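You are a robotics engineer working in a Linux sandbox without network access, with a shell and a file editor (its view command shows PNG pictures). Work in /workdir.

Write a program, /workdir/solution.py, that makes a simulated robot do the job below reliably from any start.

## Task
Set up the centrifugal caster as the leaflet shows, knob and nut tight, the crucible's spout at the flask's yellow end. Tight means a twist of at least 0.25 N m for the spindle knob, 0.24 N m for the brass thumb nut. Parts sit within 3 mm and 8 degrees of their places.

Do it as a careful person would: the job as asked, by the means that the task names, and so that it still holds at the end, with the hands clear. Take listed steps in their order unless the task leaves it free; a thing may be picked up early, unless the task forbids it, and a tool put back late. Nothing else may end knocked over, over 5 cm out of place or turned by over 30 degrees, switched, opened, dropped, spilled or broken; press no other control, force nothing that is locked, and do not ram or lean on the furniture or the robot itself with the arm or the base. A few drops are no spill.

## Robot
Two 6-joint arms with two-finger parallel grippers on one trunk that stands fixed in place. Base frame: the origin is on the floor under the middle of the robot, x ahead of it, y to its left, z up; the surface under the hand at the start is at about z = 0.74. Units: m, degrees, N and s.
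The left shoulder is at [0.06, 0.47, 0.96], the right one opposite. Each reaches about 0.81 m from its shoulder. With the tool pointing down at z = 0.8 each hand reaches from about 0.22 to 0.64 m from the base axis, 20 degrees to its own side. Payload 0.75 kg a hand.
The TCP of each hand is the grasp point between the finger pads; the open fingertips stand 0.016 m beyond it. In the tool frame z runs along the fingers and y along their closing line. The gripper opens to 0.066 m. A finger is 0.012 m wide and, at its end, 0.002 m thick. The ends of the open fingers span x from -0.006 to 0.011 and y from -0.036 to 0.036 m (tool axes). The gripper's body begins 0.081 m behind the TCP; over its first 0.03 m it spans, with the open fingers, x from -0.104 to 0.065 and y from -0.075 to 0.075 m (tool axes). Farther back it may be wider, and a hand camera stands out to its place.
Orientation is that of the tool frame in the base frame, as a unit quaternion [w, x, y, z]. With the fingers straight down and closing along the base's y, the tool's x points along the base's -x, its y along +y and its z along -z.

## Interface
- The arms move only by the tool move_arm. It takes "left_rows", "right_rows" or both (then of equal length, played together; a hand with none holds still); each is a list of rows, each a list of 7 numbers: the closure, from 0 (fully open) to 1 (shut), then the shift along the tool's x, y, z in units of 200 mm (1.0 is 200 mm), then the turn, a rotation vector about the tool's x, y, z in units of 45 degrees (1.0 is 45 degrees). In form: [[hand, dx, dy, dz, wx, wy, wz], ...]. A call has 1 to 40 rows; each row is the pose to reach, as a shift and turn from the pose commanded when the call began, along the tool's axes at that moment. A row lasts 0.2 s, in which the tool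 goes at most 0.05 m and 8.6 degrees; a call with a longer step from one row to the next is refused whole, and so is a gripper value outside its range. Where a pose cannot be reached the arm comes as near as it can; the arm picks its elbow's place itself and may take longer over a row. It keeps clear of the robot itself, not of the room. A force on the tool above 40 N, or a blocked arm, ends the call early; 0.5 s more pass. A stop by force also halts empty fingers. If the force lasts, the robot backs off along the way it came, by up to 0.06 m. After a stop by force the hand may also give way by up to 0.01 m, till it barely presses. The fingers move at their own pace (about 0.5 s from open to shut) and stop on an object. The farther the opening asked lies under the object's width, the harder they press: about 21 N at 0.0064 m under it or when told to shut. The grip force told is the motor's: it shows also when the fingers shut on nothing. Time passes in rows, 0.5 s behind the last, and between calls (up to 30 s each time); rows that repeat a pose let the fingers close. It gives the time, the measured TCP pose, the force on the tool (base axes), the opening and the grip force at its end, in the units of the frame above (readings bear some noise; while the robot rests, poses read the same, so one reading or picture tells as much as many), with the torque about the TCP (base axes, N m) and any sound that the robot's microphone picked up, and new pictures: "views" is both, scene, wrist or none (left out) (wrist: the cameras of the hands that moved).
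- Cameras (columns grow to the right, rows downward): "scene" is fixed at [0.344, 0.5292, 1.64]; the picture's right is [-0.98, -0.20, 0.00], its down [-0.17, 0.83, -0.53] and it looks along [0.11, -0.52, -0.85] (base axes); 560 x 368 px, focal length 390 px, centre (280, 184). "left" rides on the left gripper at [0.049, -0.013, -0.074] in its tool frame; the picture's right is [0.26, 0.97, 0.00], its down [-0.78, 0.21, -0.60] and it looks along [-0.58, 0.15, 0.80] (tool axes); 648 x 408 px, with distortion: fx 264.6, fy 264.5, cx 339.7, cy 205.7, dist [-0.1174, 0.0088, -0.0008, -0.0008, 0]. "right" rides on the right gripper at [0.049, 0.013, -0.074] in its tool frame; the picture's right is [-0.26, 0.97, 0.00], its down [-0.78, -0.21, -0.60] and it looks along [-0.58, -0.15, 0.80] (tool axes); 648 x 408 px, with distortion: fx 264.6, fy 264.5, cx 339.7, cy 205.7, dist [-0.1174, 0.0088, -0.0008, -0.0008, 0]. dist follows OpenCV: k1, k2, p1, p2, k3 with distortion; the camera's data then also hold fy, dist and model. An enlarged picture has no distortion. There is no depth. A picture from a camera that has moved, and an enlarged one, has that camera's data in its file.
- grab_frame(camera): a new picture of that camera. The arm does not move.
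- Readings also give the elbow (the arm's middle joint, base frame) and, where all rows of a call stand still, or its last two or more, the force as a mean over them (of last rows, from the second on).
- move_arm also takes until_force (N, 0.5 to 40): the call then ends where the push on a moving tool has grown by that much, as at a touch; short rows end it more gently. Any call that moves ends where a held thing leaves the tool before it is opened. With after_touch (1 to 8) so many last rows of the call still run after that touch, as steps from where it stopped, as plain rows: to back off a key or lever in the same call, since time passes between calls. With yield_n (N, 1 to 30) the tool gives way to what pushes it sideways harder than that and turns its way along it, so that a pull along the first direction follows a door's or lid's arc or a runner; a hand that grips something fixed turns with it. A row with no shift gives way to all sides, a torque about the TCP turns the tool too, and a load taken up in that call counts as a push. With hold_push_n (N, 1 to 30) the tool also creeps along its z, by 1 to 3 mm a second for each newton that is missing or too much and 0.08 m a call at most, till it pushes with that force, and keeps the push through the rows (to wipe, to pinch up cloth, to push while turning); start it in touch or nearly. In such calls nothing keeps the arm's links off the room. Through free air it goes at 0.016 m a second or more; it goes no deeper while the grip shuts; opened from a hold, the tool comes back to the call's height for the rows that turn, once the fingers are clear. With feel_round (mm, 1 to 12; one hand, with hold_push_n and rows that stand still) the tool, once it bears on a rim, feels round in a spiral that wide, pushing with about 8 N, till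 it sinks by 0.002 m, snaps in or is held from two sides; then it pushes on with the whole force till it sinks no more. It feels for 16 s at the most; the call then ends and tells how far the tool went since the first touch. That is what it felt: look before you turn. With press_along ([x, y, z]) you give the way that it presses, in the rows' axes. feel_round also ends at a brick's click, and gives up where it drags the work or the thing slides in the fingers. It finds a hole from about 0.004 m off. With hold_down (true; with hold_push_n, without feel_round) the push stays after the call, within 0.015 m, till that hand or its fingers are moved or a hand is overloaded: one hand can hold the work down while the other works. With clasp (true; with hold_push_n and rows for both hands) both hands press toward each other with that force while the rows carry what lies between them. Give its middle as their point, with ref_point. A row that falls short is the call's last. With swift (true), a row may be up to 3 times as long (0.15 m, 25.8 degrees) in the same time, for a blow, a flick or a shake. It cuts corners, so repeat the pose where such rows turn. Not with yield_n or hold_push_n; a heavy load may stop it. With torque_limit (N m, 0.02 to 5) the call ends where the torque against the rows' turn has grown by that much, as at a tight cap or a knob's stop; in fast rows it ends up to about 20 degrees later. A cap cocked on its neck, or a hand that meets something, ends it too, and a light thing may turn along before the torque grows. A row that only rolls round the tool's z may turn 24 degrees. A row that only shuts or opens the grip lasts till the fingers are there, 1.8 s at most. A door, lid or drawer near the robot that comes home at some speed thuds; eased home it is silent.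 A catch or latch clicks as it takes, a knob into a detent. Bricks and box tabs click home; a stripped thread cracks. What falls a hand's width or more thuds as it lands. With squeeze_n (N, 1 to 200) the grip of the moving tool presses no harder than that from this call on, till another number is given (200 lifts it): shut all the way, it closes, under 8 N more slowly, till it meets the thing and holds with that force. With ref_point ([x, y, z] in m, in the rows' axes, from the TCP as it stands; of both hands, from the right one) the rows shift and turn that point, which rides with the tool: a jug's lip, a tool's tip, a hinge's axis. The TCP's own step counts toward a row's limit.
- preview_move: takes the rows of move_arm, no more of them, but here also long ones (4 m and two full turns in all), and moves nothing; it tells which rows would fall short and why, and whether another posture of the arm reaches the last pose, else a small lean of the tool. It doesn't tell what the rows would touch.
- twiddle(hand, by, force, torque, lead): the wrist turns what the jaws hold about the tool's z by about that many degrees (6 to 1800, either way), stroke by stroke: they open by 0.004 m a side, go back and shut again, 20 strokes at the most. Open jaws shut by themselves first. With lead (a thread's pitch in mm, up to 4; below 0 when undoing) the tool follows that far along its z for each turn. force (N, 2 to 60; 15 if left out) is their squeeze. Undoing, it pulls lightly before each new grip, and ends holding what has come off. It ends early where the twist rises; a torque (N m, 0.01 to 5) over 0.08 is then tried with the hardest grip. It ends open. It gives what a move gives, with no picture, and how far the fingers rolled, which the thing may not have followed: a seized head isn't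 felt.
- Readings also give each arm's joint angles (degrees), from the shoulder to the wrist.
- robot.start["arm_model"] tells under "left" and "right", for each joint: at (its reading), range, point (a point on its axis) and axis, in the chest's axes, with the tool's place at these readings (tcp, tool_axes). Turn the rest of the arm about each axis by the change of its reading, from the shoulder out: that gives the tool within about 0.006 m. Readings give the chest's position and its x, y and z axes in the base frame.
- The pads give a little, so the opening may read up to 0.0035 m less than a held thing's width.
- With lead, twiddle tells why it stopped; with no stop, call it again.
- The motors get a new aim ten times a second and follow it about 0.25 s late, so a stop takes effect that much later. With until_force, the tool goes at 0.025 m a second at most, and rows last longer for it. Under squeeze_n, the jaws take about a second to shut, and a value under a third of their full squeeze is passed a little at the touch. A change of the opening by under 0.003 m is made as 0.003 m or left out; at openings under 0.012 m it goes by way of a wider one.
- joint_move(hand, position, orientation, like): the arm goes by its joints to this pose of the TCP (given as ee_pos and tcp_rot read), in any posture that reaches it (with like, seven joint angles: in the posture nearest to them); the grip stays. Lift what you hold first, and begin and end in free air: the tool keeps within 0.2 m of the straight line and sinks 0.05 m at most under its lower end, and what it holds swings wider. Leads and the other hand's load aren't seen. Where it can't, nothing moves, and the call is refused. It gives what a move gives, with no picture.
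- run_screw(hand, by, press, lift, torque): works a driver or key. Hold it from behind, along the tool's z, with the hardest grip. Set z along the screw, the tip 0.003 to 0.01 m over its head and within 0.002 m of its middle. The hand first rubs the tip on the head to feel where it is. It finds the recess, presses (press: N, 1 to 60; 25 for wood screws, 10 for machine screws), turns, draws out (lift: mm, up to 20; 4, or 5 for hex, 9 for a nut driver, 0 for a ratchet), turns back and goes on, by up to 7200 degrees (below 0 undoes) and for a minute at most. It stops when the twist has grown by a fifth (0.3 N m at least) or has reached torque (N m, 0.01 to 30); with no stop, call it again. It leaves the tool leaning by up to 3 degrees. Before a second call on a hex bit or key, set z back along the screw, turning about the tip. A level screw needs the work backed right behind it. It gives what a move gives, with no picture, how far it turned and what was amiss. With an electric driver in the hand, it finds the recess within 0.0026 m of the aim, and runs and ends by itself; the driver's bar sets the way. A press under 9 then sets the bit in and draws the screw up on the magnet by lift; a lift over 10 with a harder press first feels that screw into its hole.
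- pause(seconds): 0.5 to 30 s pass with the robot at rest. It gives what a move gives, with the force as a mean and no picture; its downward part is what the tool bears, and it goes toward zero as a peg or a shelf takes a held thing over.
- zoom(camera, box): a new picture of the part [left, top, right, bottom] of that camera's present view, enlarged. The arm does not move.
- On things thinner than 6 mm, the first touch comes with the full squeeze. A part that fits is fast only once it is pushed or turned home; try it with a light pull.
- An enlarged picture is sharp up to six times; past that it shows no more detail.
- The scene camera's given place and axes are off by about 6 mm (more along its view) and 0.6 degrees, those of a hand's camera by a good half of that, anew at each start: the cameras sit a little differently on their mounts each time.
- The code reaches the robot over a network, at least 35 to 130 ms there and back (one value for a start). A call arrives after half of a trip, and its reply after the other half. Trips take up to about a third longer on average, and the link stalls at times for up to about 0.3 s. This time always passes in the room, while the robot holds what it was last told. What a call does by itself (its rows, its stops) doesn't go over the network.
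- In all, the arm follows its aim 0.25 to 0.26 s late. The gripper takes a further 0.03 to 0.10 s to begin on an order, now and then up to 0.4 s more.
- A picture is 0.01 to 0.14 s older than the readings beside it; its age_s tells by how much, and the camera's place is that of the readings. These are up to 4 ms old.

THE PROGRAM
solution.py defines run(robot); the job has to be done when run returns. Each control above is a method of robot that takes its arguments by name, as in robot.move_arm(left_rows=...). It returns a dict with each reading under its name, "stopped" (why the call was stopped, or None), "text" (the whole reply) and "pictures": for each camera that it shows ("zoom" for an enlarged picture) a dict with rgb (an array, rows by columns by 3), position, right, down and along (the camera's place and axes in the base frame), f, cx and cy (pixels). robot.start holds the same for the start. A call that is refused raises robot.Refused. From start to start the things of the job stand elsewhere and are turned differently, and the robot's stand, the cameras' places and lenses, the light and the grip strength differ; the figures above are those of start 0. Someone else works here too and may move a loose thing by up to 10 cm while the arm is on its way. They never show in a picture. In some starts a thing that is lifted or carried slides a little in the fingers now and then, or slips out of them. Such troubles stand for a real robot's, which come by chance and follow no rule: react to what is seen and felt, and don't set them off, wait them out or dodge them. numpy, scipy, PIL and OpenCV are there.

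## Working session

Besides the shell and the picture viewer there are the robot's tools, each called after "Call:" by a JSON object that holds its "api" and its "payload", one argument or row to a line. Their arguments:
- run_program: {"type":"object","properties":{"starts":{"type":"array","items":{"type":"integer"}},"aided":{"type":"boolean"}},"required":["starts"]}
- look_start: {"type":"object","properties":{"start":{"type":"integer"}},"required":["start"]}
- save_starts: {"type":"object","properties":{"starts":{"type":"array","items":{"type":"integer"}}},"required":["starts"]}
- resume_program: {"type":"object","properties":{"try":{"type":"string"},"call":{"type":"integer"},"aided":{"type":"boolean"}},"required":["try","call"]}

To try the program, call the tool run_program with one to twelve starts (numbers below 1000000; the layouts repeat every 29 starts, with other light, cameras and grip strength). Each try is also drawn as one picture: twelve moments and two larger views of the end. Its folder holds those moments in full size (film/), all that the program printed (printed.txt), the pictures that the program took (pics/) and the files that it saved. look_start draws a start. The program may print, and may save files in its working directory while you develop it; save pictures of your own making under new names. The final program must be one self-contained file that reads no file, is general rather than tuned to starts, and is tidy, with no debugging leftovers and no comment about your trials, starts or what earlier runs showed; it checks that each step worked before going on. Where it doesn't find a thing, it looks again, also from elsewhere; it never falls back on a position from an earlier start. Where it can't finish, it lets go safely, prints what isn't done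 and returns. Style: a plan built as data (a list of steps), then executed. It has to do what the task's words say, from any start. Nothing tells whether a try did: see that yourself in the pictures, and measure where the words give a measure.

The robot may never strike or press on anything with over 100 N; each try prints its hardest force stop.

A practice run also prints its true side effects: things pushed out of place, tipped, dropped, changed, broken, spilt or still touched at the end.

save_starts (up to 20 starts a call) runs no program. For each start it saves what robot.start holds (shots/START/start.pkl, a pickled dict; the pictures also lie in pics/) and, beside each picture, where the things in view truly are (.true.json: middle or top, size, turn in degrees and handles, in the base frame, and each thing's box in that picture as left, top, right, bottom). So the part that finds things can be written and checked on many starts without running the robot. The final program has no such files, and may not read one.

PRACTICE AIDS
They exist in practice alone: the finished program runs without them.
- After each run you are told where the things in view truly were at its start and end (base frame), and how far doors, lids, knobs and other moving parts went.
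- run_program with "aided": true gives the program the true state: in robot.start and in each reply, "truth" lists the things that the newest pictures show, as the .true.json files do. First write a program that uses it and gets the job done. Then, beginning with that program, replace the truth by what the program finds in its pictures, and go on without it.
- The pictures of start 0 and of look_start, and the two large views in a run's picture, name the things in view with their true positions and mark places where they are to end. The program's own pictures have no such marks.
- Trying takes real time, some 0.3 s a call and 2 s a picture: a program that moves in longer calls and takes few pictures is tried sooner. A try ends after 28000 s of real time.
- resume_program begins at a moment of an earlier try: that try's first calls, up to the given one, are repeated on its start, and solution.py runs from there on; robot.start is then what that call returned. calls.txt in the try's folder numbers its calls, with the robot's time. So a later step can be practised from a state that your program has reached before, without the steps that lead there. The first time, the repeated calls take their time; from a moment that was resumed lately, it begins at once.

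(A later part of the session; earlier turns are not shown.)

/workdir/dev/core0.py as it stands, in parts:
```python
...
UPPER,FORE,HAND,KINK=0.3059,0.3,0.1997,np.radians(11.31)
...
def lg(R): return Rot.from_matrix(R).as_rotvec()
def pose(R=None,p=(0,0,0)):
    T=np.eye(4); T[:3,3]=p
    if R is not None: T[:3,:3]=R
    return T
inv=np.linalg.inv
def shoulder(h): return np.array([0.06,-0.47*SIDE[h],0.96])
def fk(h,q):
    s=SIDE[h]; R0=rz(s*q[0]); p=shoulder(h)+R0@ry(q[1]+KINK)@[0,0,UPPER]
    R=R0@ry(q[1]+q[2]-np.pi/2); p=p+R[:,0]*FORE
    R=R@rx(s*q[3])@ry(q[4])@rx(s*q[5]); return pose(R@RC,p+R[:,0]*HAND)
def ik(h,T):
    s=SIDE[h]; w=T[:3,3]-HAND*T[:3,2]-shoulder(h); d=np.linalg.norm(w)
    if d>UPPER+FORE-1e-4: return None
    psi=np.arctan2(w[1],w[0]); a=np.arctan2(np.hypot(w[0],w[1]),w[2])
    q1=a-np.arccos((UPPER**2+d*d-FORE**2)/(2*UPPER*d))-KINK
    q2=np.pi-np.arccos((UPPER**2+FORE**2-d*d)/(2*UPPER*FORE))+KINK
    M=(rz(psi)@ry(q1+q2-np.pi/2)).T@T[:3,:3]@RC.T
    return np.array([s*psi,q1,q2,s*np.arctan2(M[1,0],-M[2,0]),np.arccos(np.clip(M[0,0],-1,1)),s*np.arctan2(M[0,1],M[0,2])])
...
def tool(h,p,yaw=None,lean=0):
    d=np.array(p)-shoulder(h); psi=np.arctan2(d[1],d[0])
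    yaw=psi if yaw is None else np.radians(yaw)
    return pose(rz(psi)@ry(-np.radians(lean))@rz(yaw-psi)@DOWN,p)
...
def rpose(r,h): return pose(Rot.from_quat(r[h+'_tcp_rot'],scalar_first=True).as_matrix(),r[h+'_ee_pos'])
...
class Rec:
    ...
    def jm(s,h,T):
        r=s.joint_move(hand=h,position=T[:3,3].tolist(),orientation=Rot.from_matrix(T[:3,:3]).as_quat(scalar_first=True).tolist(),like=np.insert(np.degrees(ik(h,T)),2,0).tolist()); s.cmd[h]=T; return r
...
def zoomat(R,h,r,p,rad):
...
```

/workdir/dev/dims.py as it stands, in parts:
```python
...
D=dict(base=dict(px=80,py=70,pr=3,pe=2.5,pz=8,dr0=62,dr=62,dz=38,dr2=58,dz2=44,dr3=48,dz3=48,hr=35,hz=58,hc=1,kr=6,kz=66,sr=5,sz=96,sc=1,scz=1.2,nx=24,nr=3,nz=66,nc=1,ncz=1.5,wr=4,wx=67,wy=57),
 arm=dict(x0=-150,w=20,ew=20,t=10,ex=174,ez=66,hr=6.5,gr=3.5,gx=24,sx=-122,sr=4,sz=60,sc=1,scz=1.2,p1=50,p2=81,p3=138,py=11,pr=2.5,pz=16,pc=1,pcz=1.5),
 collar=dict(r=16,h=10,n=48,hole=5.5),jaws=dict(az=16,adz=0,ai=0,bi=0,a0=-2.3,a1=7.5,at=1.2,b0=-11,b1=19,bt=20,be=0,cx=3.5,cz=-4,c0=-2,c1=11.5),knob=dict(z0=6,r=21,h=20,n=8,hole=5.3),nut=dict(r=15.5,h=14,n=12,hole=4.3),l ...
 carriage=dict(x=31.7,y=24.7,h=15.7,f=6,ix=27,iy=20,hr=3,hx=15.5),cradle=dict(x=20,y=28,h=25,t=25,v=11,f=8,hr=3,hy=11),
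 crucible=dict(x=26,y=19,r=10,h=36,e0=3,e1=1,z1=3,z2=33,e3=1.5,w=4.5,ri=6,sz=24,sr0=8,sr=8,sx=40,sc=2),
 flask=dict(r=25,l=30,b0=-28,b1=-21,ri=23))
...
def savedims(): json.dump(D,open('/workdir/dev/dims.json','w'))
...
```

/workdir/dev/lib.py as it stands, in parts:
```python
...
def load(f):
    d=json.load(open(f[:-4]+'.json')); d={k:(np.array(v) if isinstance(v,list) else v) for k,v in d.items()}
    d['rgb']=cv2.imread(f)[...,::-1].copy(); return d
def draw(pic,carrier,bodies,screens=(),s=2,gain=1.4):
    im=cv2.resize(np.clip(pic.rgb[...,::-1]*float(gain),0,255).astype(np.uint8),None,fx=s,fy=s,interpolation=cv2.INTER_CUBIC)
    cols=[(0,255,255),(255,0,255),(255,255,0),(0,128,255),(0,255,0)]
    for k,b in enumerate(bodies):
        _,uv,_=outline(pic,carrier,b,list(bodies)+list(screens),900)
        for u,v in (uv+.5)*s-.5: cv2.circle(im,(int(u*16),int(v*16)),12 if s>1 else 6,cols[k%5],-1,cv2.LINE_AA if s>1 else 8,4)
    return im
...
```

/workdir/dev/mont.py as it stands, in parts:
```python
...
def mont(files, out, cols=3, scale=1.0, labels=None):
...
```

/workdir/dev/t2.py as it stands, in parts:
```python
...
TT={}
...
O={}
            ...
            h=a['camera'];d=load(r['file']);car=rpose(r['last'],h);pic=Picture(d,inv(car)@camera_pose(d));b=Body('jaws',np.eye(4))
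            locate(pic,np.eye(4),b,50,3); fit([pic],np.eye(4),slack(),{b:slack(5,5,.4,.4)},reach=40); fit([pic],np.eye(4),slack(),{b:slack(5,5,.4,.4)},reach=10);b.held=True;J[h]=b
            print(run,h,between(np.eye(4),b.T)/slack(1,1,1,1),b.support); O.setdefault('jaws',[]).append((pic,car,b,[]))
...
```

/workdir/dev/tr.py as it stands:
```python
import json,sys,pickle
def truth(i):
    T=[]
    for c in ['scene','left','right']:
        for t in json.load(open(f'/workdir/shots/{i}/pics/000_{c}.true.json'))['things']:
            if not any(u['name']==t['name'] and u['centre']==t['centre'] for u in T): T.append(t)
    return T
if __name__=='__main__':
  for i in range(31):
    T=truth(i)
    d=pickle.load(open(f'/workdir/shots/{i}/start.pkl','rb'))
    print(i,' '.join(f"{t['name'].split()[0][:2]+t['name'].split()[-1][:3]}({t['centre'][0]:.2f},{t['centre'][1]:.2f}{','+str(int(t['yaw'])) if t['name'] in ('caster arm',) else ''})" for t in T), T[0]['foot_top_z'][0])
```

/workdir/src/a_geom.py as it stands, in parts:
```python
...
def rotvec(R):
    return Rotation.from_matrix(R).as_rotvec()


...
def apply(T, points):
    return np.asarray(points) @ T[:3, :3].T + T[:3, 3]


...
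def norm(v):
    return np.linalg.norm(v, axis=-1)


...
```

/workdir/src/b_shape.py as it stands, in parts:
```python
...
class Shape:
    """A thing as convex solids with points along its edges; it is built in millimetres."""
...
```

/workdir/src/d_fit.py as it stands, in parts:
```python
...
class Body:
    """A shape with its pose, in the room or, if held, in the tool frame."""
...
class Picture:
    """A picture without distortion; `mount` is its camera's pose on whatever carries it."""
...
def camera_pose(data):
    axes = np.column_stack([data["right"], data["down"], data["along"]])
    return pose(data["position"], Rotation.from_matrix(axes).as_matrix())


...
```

```bash
cd /workdir/dev; python3 - <<'E'
from dims import *
j=D['jaws']
for k in 'a0 a1 b0 b1 cx c0 c1'.split(): j[k]=round(j[k]+2.7,2)
j['az']=14.9; j['cz']+=.5; j['b0']+=.18; j['b1']-=.09; j['bt']-=.23; j['bi']-=.05
print(j);savedims()
E
sed -i 's/slack(5,5,.4,.4)/slack(5,5,.01,.01)/g' t2.py
cat > t9.py <<'E'
from t2 import *
import core0 as c0
rows=[]
for k in ('base','arm','carriage','cradle','crucible','knob'):
    for pic,car,b,scr in O[k]:
        if not scr or b.support<.72: continue
        h='left' if pic.mount[1,3]<0 else 'right'
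        H=TT[k]@inv(b.T)@car@scr[0].T; q=c0.ik(h,car);qt=c0.ik(h,H)
        if qt is None: continue
        rows.append((id(scr[0]),h,k,q,H,car))
from scipy.optimize import least_squares
for key in sorted({r[0] for r in rows}):
    R=[r for r in rows if r[0]==key];h=R[0][1]
    def res(x): return np.array([np.r_[(r[4][:3,3]-c0.fk(h,r[3]+x)[:3,3])/MM,rotvec(r[4][:3,:3]@c0.fk(h,r[3]+x)[:3,:3].T)/DEG] for r in R])
    s=least_squares(lambda x:(res(x)*[1,1,1,3,3,3]).ravel(),np.zeros(6),loss='soft_l1');print(h,np.degrees(s.x).round(2));last=None
    for r,e in zip(R,res(s.x)):
        if last is None or norm(last-r[3])>.01: print('   ',r[2][:4],np.degrees(r[3]).round(0),e.round(1))
        last=r[3]
E
python3 t9.py
cat > e4.py <<'E'
def main(R):
    h='left'; cam=R.start['pictures']['scene']['position']; p=np.array([0.55,0.2,1.0])
    for d in (0.59,0.595,0.6,0.603,0.605):
        T=tool(h,shoulder(h)+[d*0.8,-d*0.6,-HAND]); D=inv(R.cmd[h])@T
        print(d,R.preview_move(left_rows=[[0,*(D[:3,3]/0.2),*(np.degrees(lg(D[:3,:3]))/45)]])['text'])
    v=cam-p+[0.1,0,0]; v/=np.linalg.norm(v); z=np.array([1,-0.3,0.]); z-=v*(z@v); z/=np.linalg.norm(z)
    for Rm in (np.c_[np.cross(v,z),v,z],np.c_[-v,np.cross(z,-v),z],np.c_[v,np.cross(z,v),z]):
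        T=pose(Rm,p); print(np.degrees(ik(h,T))); R.jm(h,T); r=R.pause(seconds=1); zoomat(R,'scene',r,p-0.1*z,0.15)
E
cat core0.py e4.py > ../solution.py
```

```text
{'az': 14.9, 'adz': 0.112, 'ai': -0.061, 'bi': 4.947, 'a0': -1.29, 'a1': 8.72, 'at': 1.406, 'b0': -18.990000000000002, 'b1': 17.86, 'bt': 23.682, 'be': 0, 'cx': 1.98, 'cz': -2.425, 'c0': -9.1, 'c1': 8.38}
009_start0 left [ 0.0676  0.2341  2.909   0.0014  0.0034 -0.0018] 0.9353448275862069
009_start0 right [-0.991   3.8687 -3.8439 -0.0007 -0.0067 -0.0051] 0.9126637554585153
009_start29 left [-1.338  -0.5126 -1.4893 -0.0155  0.0002  0.0154] 0.8484848484848485
009_start29 right [-9.0109 -2.6261  3.7368  0.0044 -0.0056 -0.0069] 0.9364406779661016
left [-1.49  0.55 -1.23  2.51  2.8  -3.4 ]
    base [ 39.  47.  53.   0.  62. -40.] [-2.2  4.2  0.5 -0.2 -0.2  0.3]
    base [39. 47. 58.  0. 57. 30.] [-1.2  4.2  0.1 -0.7 -0.2  0.2]
    base [40. 38. 69.  0. 43.  0.] [-2.5  4.6  0.2 -0.9  0.1 -0. ]
    base [40. 41. 45.  0. 71. -0.] [-1.4  4.8  0.5 -0.7 -0.1  0.3]
    arm [ 36.  -6. 150.   0.  12. -16.] [ 1.3  0.1 -1.7 -0.9  0.5 -0.6]
    arm [ 45.  17. 112.  -0.  51.  78.] [ 2.3  0.8 -0.8 -0.3 -0.5 -0.2]
    arm [ 51.   8. 135.  -1.  13.   9.] [-0.   0.8 -0.3 -0.9  0.5 -0.7]
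    arm [ 48.  27.  98.  -0.  56. -29.] [ 2.1  0.1 -0.3  0.2  0.7 -0.2]
    arm [ 53.  20. 114.  -0.  23. -19.] [-0.3  0.  -0.4 -0.8  0.5 -0.6]
    arm [ 53.  48.  57.  -0.  76. -95.] [ 0.4 -1.2 -0.   0.1 -0.1  0.1]
    knob [ 13.   9. 134.  -0.  14.  -9.] [ 2.5 -3.7 -2.9 -0.9  0.1 -0.5]
    knob [ 12.  30.  93.   0.  58. -60.] [ 3.2 -3.7 -2.7  0.2  0.3  0. ]
right [ 0.09 -0.62  0.89  2.08 -2.15  3.02]
    base [47. 49. 52. -0. 51. 40.] [-0.1  1.9  1.3 -0.1  0.1  0.1]
    base [ 47.  48.  56.   0.  46. -30.] [-1.1  1.4  0.5  0.1 -0.5 -0.2]
    base [47. 40. 70.  1. 28. -1.] [ 0.1  2.2  1.8 -0.2 -0.4 -0.5]
    base [47. 43. 44. -0. 60.  0.] [-1.3  1.3  2.  -0.2 -0.3 -0.1]
    carr [ 39.  -3. 150.  -1.   9.   7.] [ 0.7  0.3  0.5 -0.5  0.1  0. ]
    carr [ 33.  18. 114.  -0.  49. -68.] [-1.9 -0.4 -1.2 -1.2  0.2  0.3]
    crad [ 22.  11. 130.  -0.  16.  16.] [ 1.  -4.7 -1.  -0.2  0.3 -0.3]
    crad [ 16.  33.  86.   0.  61. -80.] [-3.5 -7.6 -2.8  0.6 -0.1  0.1]
    cruc [ 32.   8. 133.   0.  16.  -3.] [ 1.1 -2.3 -1.5 -0.3 -0.  -0.5]
    cruc [ 36.  33.  86.  -0.  62. 103.] [ 2.2 -6.  -2.6  1.4  1.  -0.1]
left [-1.4   0.33 -0.83  2.2   2.19 -3.16]
    base [ 39.  47.  53.  -0.  62. -40.] [-3.6  3.5  0.3 -0.4 -0.4  0.2]
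    base [39. 47. 58. -0. 57. 30.] [-2.   5.  -0.1 -0.2 -0.1  0.3]
    base [40. 38. 70.  0. 43.  0.] [-2.6  4.7  0.3 -0.7 -0.   0.2]
    base [40. 42. 44. -0. 72.  0.] [-2.5  4.9  0.5 -0.4 -0.3  0.4]
    arm [ 37.  -6. 150.   1.  12. -15.] [ 1.4 -0.7 -1.  -0.7  0.3 -0.3]
    arm [ 40.  13. 118.   0.  49.  -9.] [ 2.3 -0.3 -1.3 -0.1 -0.  -0.2]
    arm [ 52.   8. 135.  -1.  14.  12.] [ 0.4  0.3 -0.4 -0.5  0.3 -0.3]
    arm [53. 30. 92.  0. 59. 85.] [ 0.8  1.7 -0.6  0.4  0.1 -0.3]
    arm [ 58.  19. 115.   0.  23.   6.] [-0.6  0.7 -0.3 -0.7  0.  -0.4]
    arm [59. 45. 62.  0. 73. 73.] [-1.1  0.6  0.8  0.4 -0.7 -0.1]
    knob [ 15.   9. 133.   0.  14.   1.] [ 2.6 -2.8 -2.6 -0.5  0.  -0.2]
    knob [ 13.  28.  96.  -0.  57. -33.] [ 2.7 -4.2 -2.7  0.  -0.   0. ]
right [-0.12 -0.75  0.95  2.48 -2.17  2.35]
    base [47. 48. 53.  0. 51. 40.] [-1.4  2.4  0.5  0.2 -0.  -0. ]
    base [ 47.  48.  57.   0.  46. -30.] [-0.3  2.1  0.5  0.1 -0.3 -0.2]
    base [47. 40. 70.  0. 28. -1.] [-0.2  2.5  1.3 -0.1 -0.2 -0.2]
    base [47. 43. 44.  0. 60.  0.] [-1.1  1.8  1.6 -0.1 -0.2 -0.1]
    carr [ 33.  -2. 150.  -2.   9. -17.] [ 1.4 -1.2  1.1 -0.4  0.3  0.3]
    carr [ 36.  15. 118.  -0.  48. -16.] [ 1.2 -1.5 -0.9  0.3  0.7  0.6]
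    crad [ 17.  11. 130.   0.  16. -10.] [-0.4 -4.3 -0.4 -0.4  0.4 -0.1]
    crad [ 16.  31.  90.   0.  59. -47.] [-0.9 -6.6 -1.6  0.3  0.4  0. ]
    cruc [ 29.   8. 132.  -0.  16. -17.] [ 1.5 -3.2 -2.3  0.3 -0.1 -0. ]
    cruc [ 30.  28.  93.   0.  59. -50.] [ 1.2 -3.3 -2.5 -0.1  0.5 -0.4]
```

Call:
{"api": "run_program", "payload": {
  "starts": [0],
  "aided": true
}}

```text
start 0: the program crashed; ended at 1 s after 6 calls; force stops 0; side effects: none; picture: runs/011_start0/film.png
truly, at the start (base frame, m): caster arm middle [0.359, 0.116, 0.773], turned -87.0 degrees; spindle collar middle [0.604, 0.298, 0.745], turned -92.0 degrees; large counterweight middle [0.46, 0.178, 0.746], turned 74.0 degrees; large counterweight middle [0.675, 0.251, 0.746], turned 68.0 degrees; small counterweight middle [0.518, 0.269, 0.746], turned 152.0 degrees; crucible carriage middle [0.369, -0.235, 0.748], turned 160.0 degrees; crucible middle [0.459, -0.217, 0.758], turned 124.0 degrees; flask cradle middle [0.518, -0.313, 0.752], turned 103.0 degrees; plaster flask middle [0.684, -0.201, 0.771], turned -126.0 degrees; spindle knob middle [0.515, 0.348, 0.75], turned 70.0 degrees; brass thumb nut middle [0.446, 0.288, 0.747], turned -137.0 degrees
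truly, at the end (base frame, m): caster arm middle [0.359, 0.116, 0.773], turned -87.0 degrees; spindle collar middle [0.604, 0.298, 0.745], turned -92.0 degrees; large counterweight middle [0.46, 0.178, 0.746], turned 74.0 degrees; large counterweight middle [0.675, 0.251, 0.746], turned 68.0 degrees; small counterweight middle [0.518, 0.269, 0.746], turned 152.0 degrees; crucible carriage middle [0.369, -0.235, 0.748], turned 160.0 degrees; crucible middle [0.459, -0.217, 0.758], turned 124.0 degrees; flask cradle middle [0.518, -0.313, 0.752], turned 103.0 degrees; plaster flask middle [0.684, -0.201, 0.771], turned -126.0 degrees; spindle knob middle [0.515, 0.348, 0.75], turned 70.0 degrees; brass thumb nut middle [0.446, 0.288, 0.747], turned -137.0 degrees
Traceback (most recent call last):
  File "solution.py", line 60, in run
    try: main(R)
         ~~~~^^^
  File "solution.py", line 85, in main
    T=pose(Rm,p); print(np.degrees(ik(h,T))); R.jm(h,T); r=R.pause(seconds=1); zoomat(R,'scene',r,p-0.1*z,0.15)
                                              ~~~~^^^^^
  File "solution.py", line 52, in jm
    r=s.joint_move(hand=h,position=T[:3,3].tolist(),orientation=Rot.from_matrix(T[:3,:3]).as_quat(scalar_first=True).tolist(),like=np.insert(np.degrees(ik(h,T)),2,0).tolist()); s.cmd[h]=T; return r
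  File "solution.py", line 48, in f
    r=getattr(s.robot,n)(**k); s.log.append((n,k,s.strip(r))); return r
Refused: it found no way there; nothing moved
```

```bash
cd /workdir/dev; cat ../runs/011_start0/log.txt; cat > t10.py <<'E'
from dims import *
def body():
    s=Shape(4)
    s.box(-32,36,-75,75,-111,-70).box(-30,30,-30,30,-200,-111).box(-112,-45,-25,25,-135,-78).box(36,65,-27,1,-95,-72)
    return s
SHAPES['hand']=body()
ims=[]
for i,h in ((12,'left'),(12,'right'),(4,'right'),(14,'left'),(17,'right'),(10,'right'),(1,'left'),(15,'left')):
    s=pickle.load(open(f'/workdir/shots/{i}/start.pkl','rb'));d=dict(s['pictures']['scene']);car=camera_pose(d);T=rpose(s,h)
    X=apply(inv(car)@T,[-.02,0,-.08]);u=X[:2]/X[2]*d['f']+[d['cx'],d['cy']];k=450/(.3*d['f']/X[2])
    d['rgb']=cv2.warpAffine(np.clip((d['rgb']/255)**.55*300,0,255).astype(np.uint8),np.array([[k,0,225-k*u[0]],[0,k,225-k*u[1]]]),(450,450),flags=cv2.INTER_CUBIC)
    d['f']*=k;d['cx']=(d['cx']-u[0])*k+225;d['cy']=(d['cy']-u[1])*k+225
    ims.append(draw(Picture(d),car,[Body('hand',T@np.diag([1,1 if h=='left' else -1,1,1])),Body('jaws',T)],s=1,gain=1))
mont(ims,'a.png',4)
E
python3 t10.py
```

```text
0.59 every row is in reach
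0.595 every row is in reach
0.6 every row is in reach
0.603 left hand would fall short: row 1 (row 1: joint 2 at its end (1 is at the shoulder); short by 0.004 m and 0.0 degrees; no clear posture reaches the last pose from here; it does with the tool turned by [-9.0, -12.0, 0.0] degrees about the base axes)
0.605 left hand would fall short: row 1 (row 1: joint 2 at its end (1 is at the shoulder); short by 0.007 m and 1.0 degrees; no clear posture reaches the last pose from here; it does with the tool turned by [-9.0, -12.0, 0.0] degrees about the base axes)
[  38.202    29.75    113.3299 -151.3318   71.5096   97.5088]
```

View /workdir/dev/a.png

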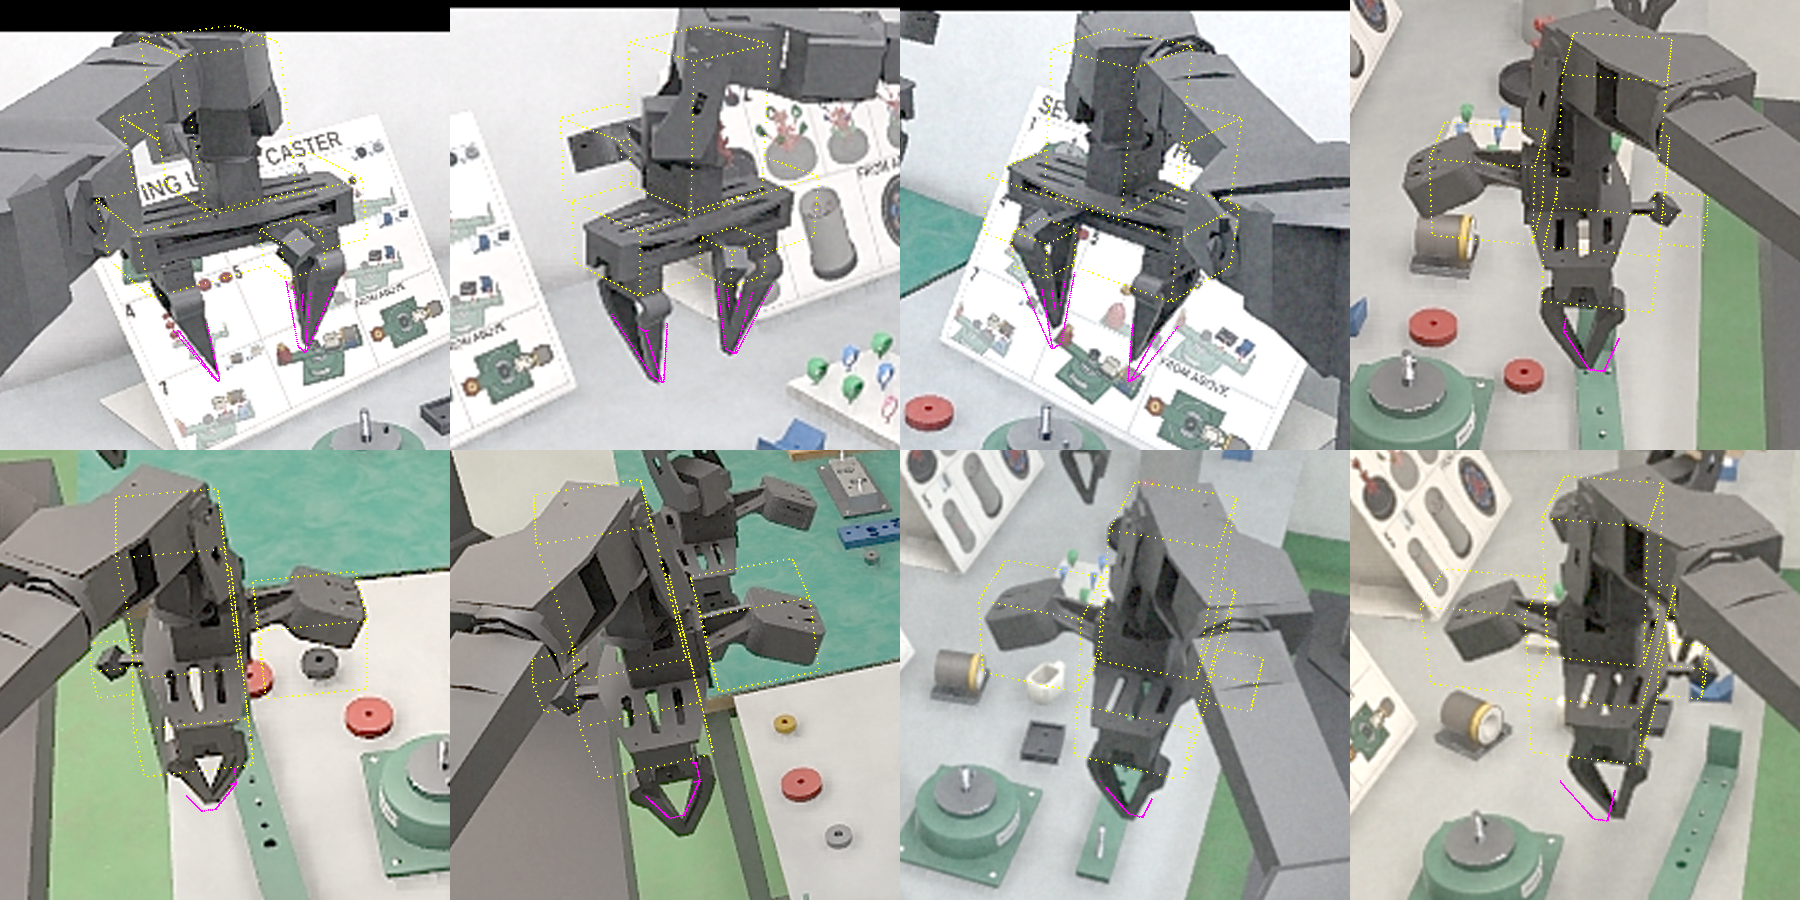

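```bash
cd /workdir; ls; ls src dev runs; cat src/a_geom.py src/b_shape.py
```

```text
dev
pics
runs
shots
solution.py
src
start0
dev:
a.png
b.png
bases.pkl
core0.py
dims.json
dims.py
e1.py
e2.py
e3.pkl
e3.py
e4.py
lib.py
m0.png
m1.png
m2.png
mont.py
t1.py
t10.py
t2.py
t3.py
t4.py
t5.py
t6.py
t7.py
t8.py
t9.py
tr.py

runs:
002_start1
004_start0
005_start0
006_start0
007_start0
008_start0
009_start0
009_start29
010_start0
011_start0

src:
a_geom.py
b_shape.py
d_fit.py
import cv2
import numpy as np
from scipy.spatial import ConvexHull
from scipy.spatial.transform import Rotation

MM = 0.001
DEG = np.pi / 180
BENCH = 0.74
UP = np.array([0.0, 0.0, 1.0])


# ------------------------------------------------------------------ poses

def rx(a):
    c, s = np.cos(a), np.sin(a)
    return np.array([[1, 0, 0], [0, c, -s], [0, s, c]])


def ry(a):
    c, s = np.cos(a), np.sin(a)
    return np.array([[c, 0, s], [0, 1, 0], [-s, 0, c]])


def rz(a):
    c, s = np.cos(a), np.sin(a)
    return np.array([[c, -s, 0], [s, c, 0], [0, 0, 1]])


def turn(vector):
    return cv2.Rodrigues(np.asarray(vector, float))[0]


def rotvec(R):
    return Rotation.from_matrix(R).as_rotvec()


def pose(p=(0, 0, 0), R=None):
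    T = np.eye(4)
    T[:3, 3] = p
    if R is not None:
        T[:3, :3] = R
    return T


def inv(T):
    return pose(-T[:3, :3].T @ T[:3, 3], T[:3, :3].T)


def apply(T, points):
    return np.asarray(points) @ T[:3, :3].T + T[:3, 3]


def step(x):
    """The pose of a shift and a rotation vector."""
    return pose(x[:3], turn(x[3:]))


def between(A, B):
    """The shift and the rotation vector that lead from A to B, in A's axes."""
    D = inv(A) @ B
    return np.r_[D[:3, 3], rotvec(D[:3, :3])]


def raised(T, dz):
    return pose(UP * dz) @ T


def norm(v):
    return np.linalg.norm(v, axis=-1)


def unit(v):
    return v / np.maximum(norm(v), 1e-12)[..., None]


def wrap(a, period=2 * np.pi):
    return (a + period / 2) % period - period / 2


def yaw_of(T):
    return np.arctan2(T[1, 0], T[0, 0])


def tilt_of(T):
    return np.arccos(np.clip(T[2, 2], -1, 1))


# ------------------------------------------------------------------ shapes

class Shape:
    """A thing as convex solids with points along its edges; it is built in millimetres."""

    def __init__(self, spacing=1.5):
        self.spacing = spacing
        self.solids = []
        self.corners = np.zeros((0, 3))
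        self.edges = np.zeros((0, 13))

    def line(self, a, b, face1=UP, face2=UP, outline_only=False):
        a, b = np.asarray(a, float), np.asarray(b, float)
        count = max(1, int(norm(b - a) / self.spacing + 0.37))
        points = a + (b - a) * ((np.arange(count) + 0.5) / count)[:, None]
        rest = np.tile(np.r_[unit(b - a), face1, face2, outline_only], (count, 1))
        self.edges = np.vstack([self.edges, np.c_[points * MM, rest]])
        return self

    def mark(self, ring, face=UP):
        """A closed line on a face, such as the rim of a hole."""
        for a, b in zip(ring, np.roll(ring, -1, 0)):
            self.line(a, b, face, face)
        return self

    def loft(self, rings, soft=(), crease=35, drawn=True):
        """A solid through rings; the rings in `soft` and flat creases show as an outline only."""
        rings = np.asarray(rings, float)
        thinned = rings[:, ::max(1, rings.shape[1] // 16)].reshape(-1, 3) * MM
        planes = np.unique(ConvexHull(thinned).equations.round(6), axis=0)
        self.solids.append((planes, thinned.mean(0), norm(thinned - thinned.mean(0)).max()))
        self.corners = np.vstack([self.corners, thinned])
        if not drawn:
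            return self
        ahead = np.roll(rings, -1, 1)
        sides = unit(np.cross(ahead[1:] - rings[:-1], rings[1:] - ahead[:-1]))
        caps = unit(np.cross(rings, ahead).sum(1))[:, None] * np.ones_like(rings)
        faces = np.concatenate([-caps[:1], sides, caps[-1:]])
        faces *= np.sign(caps[0, 0] @ (rings[-1].mean(0) - rings[0].mean(0)))
        for k, ring in enumerate(rings):
            for i, corner in enumerate(ring):
                self.line(corner, ahead[k, i], faces[k, i], faces[k + 1, i], k in soft)
                if k:
                    f, g = faces[k, i], faces[k, i - 1]
                    self.line(rings[k - 1, i], corner, f, g, f @ g > np.cos(crease * DEG))
        return self

    def lathe(self, profile, x=0.0, y=0.0, sides=48, **style):
        return self.loft([circle(r, z, x, y, sides) for r, z in profile], **style)

    def box(self, x0, x1, y0, y1, z0, z1, **style):
        return self.loft([oblong(x0, x1, y0, y1, z) for z in (z0, z1)], **style)

    def facing(self, eye):
        """The edge points, with their directions, that face an eye."""
        ray = eye - self.edges[:, :3]
        a, b = (ray * self.edges[:, 6:9]).sum(1) > 0, (ray * self.edges[:, 9:12]).sum(1) > 0
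        return self.edges[np.where(self.edges[:, 12] > 0, a ^ b, a | b), :6]

    def hides(self, eye, points, margin):
        """Which of the points the thing, grown by a margin, hides from an eye."""
        hidden = np.zeros(len(points), bool)
        rays = unit(points - eye)
        for planes, middle, radius in self.solids:
            along = rays @ (middle - eye)
            near = np.flatnonzero((norm(middle - eye) ** 2 - along ** 2 < (radius + abs(margin)) ** 2) & ~hidden)
            start = points[near] @ planes[:, :3].T + planes[:, 3] - margin
            slope = planes[:, :3] @ eye + planes[:, 3] - margin - start + 1e-12
            cut = -start / slope
            hidden[near] = (np.where(slope < 0, cut, 0).max(1, initial=0)
                            < np.where(slope > 0, cut, 1).min(1, initial=1))
        return hidden

    def distance(self, points):
        """A lower bound of each point's distance from the thing; below 0 inside it."""
        return np.min([(points @ p[:, :3].T + p[:, 3]).max(1) for p, _, _ in self.solids], 0)


def circle(r, z, x=0.0, y=0.0, sides=32):
    a = np.arange(sides) * 2 * np.pi / sides
    return np.c_[x + r * np.cos(a), y + r * np.sin(a), np.full(sides, z)]


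def oblong(x0, x1, y0, y1, z, r=0.0):
    """A rectangle, with its corners rounded by r."""
    middles = [(x1 - r, y1 - r), (x0 + r, y1 - r), (x0 + r, y0 + r), (x1 - r, y0 + r)]
    return np.array([(x + r * np.cos(a), y + r * np.sin(a), z) for k, (x, y) in enumerate(middles)
                     for a in (k + np.linspace(0, 1, 6 if r else 1)) * np.pi / 2])
```

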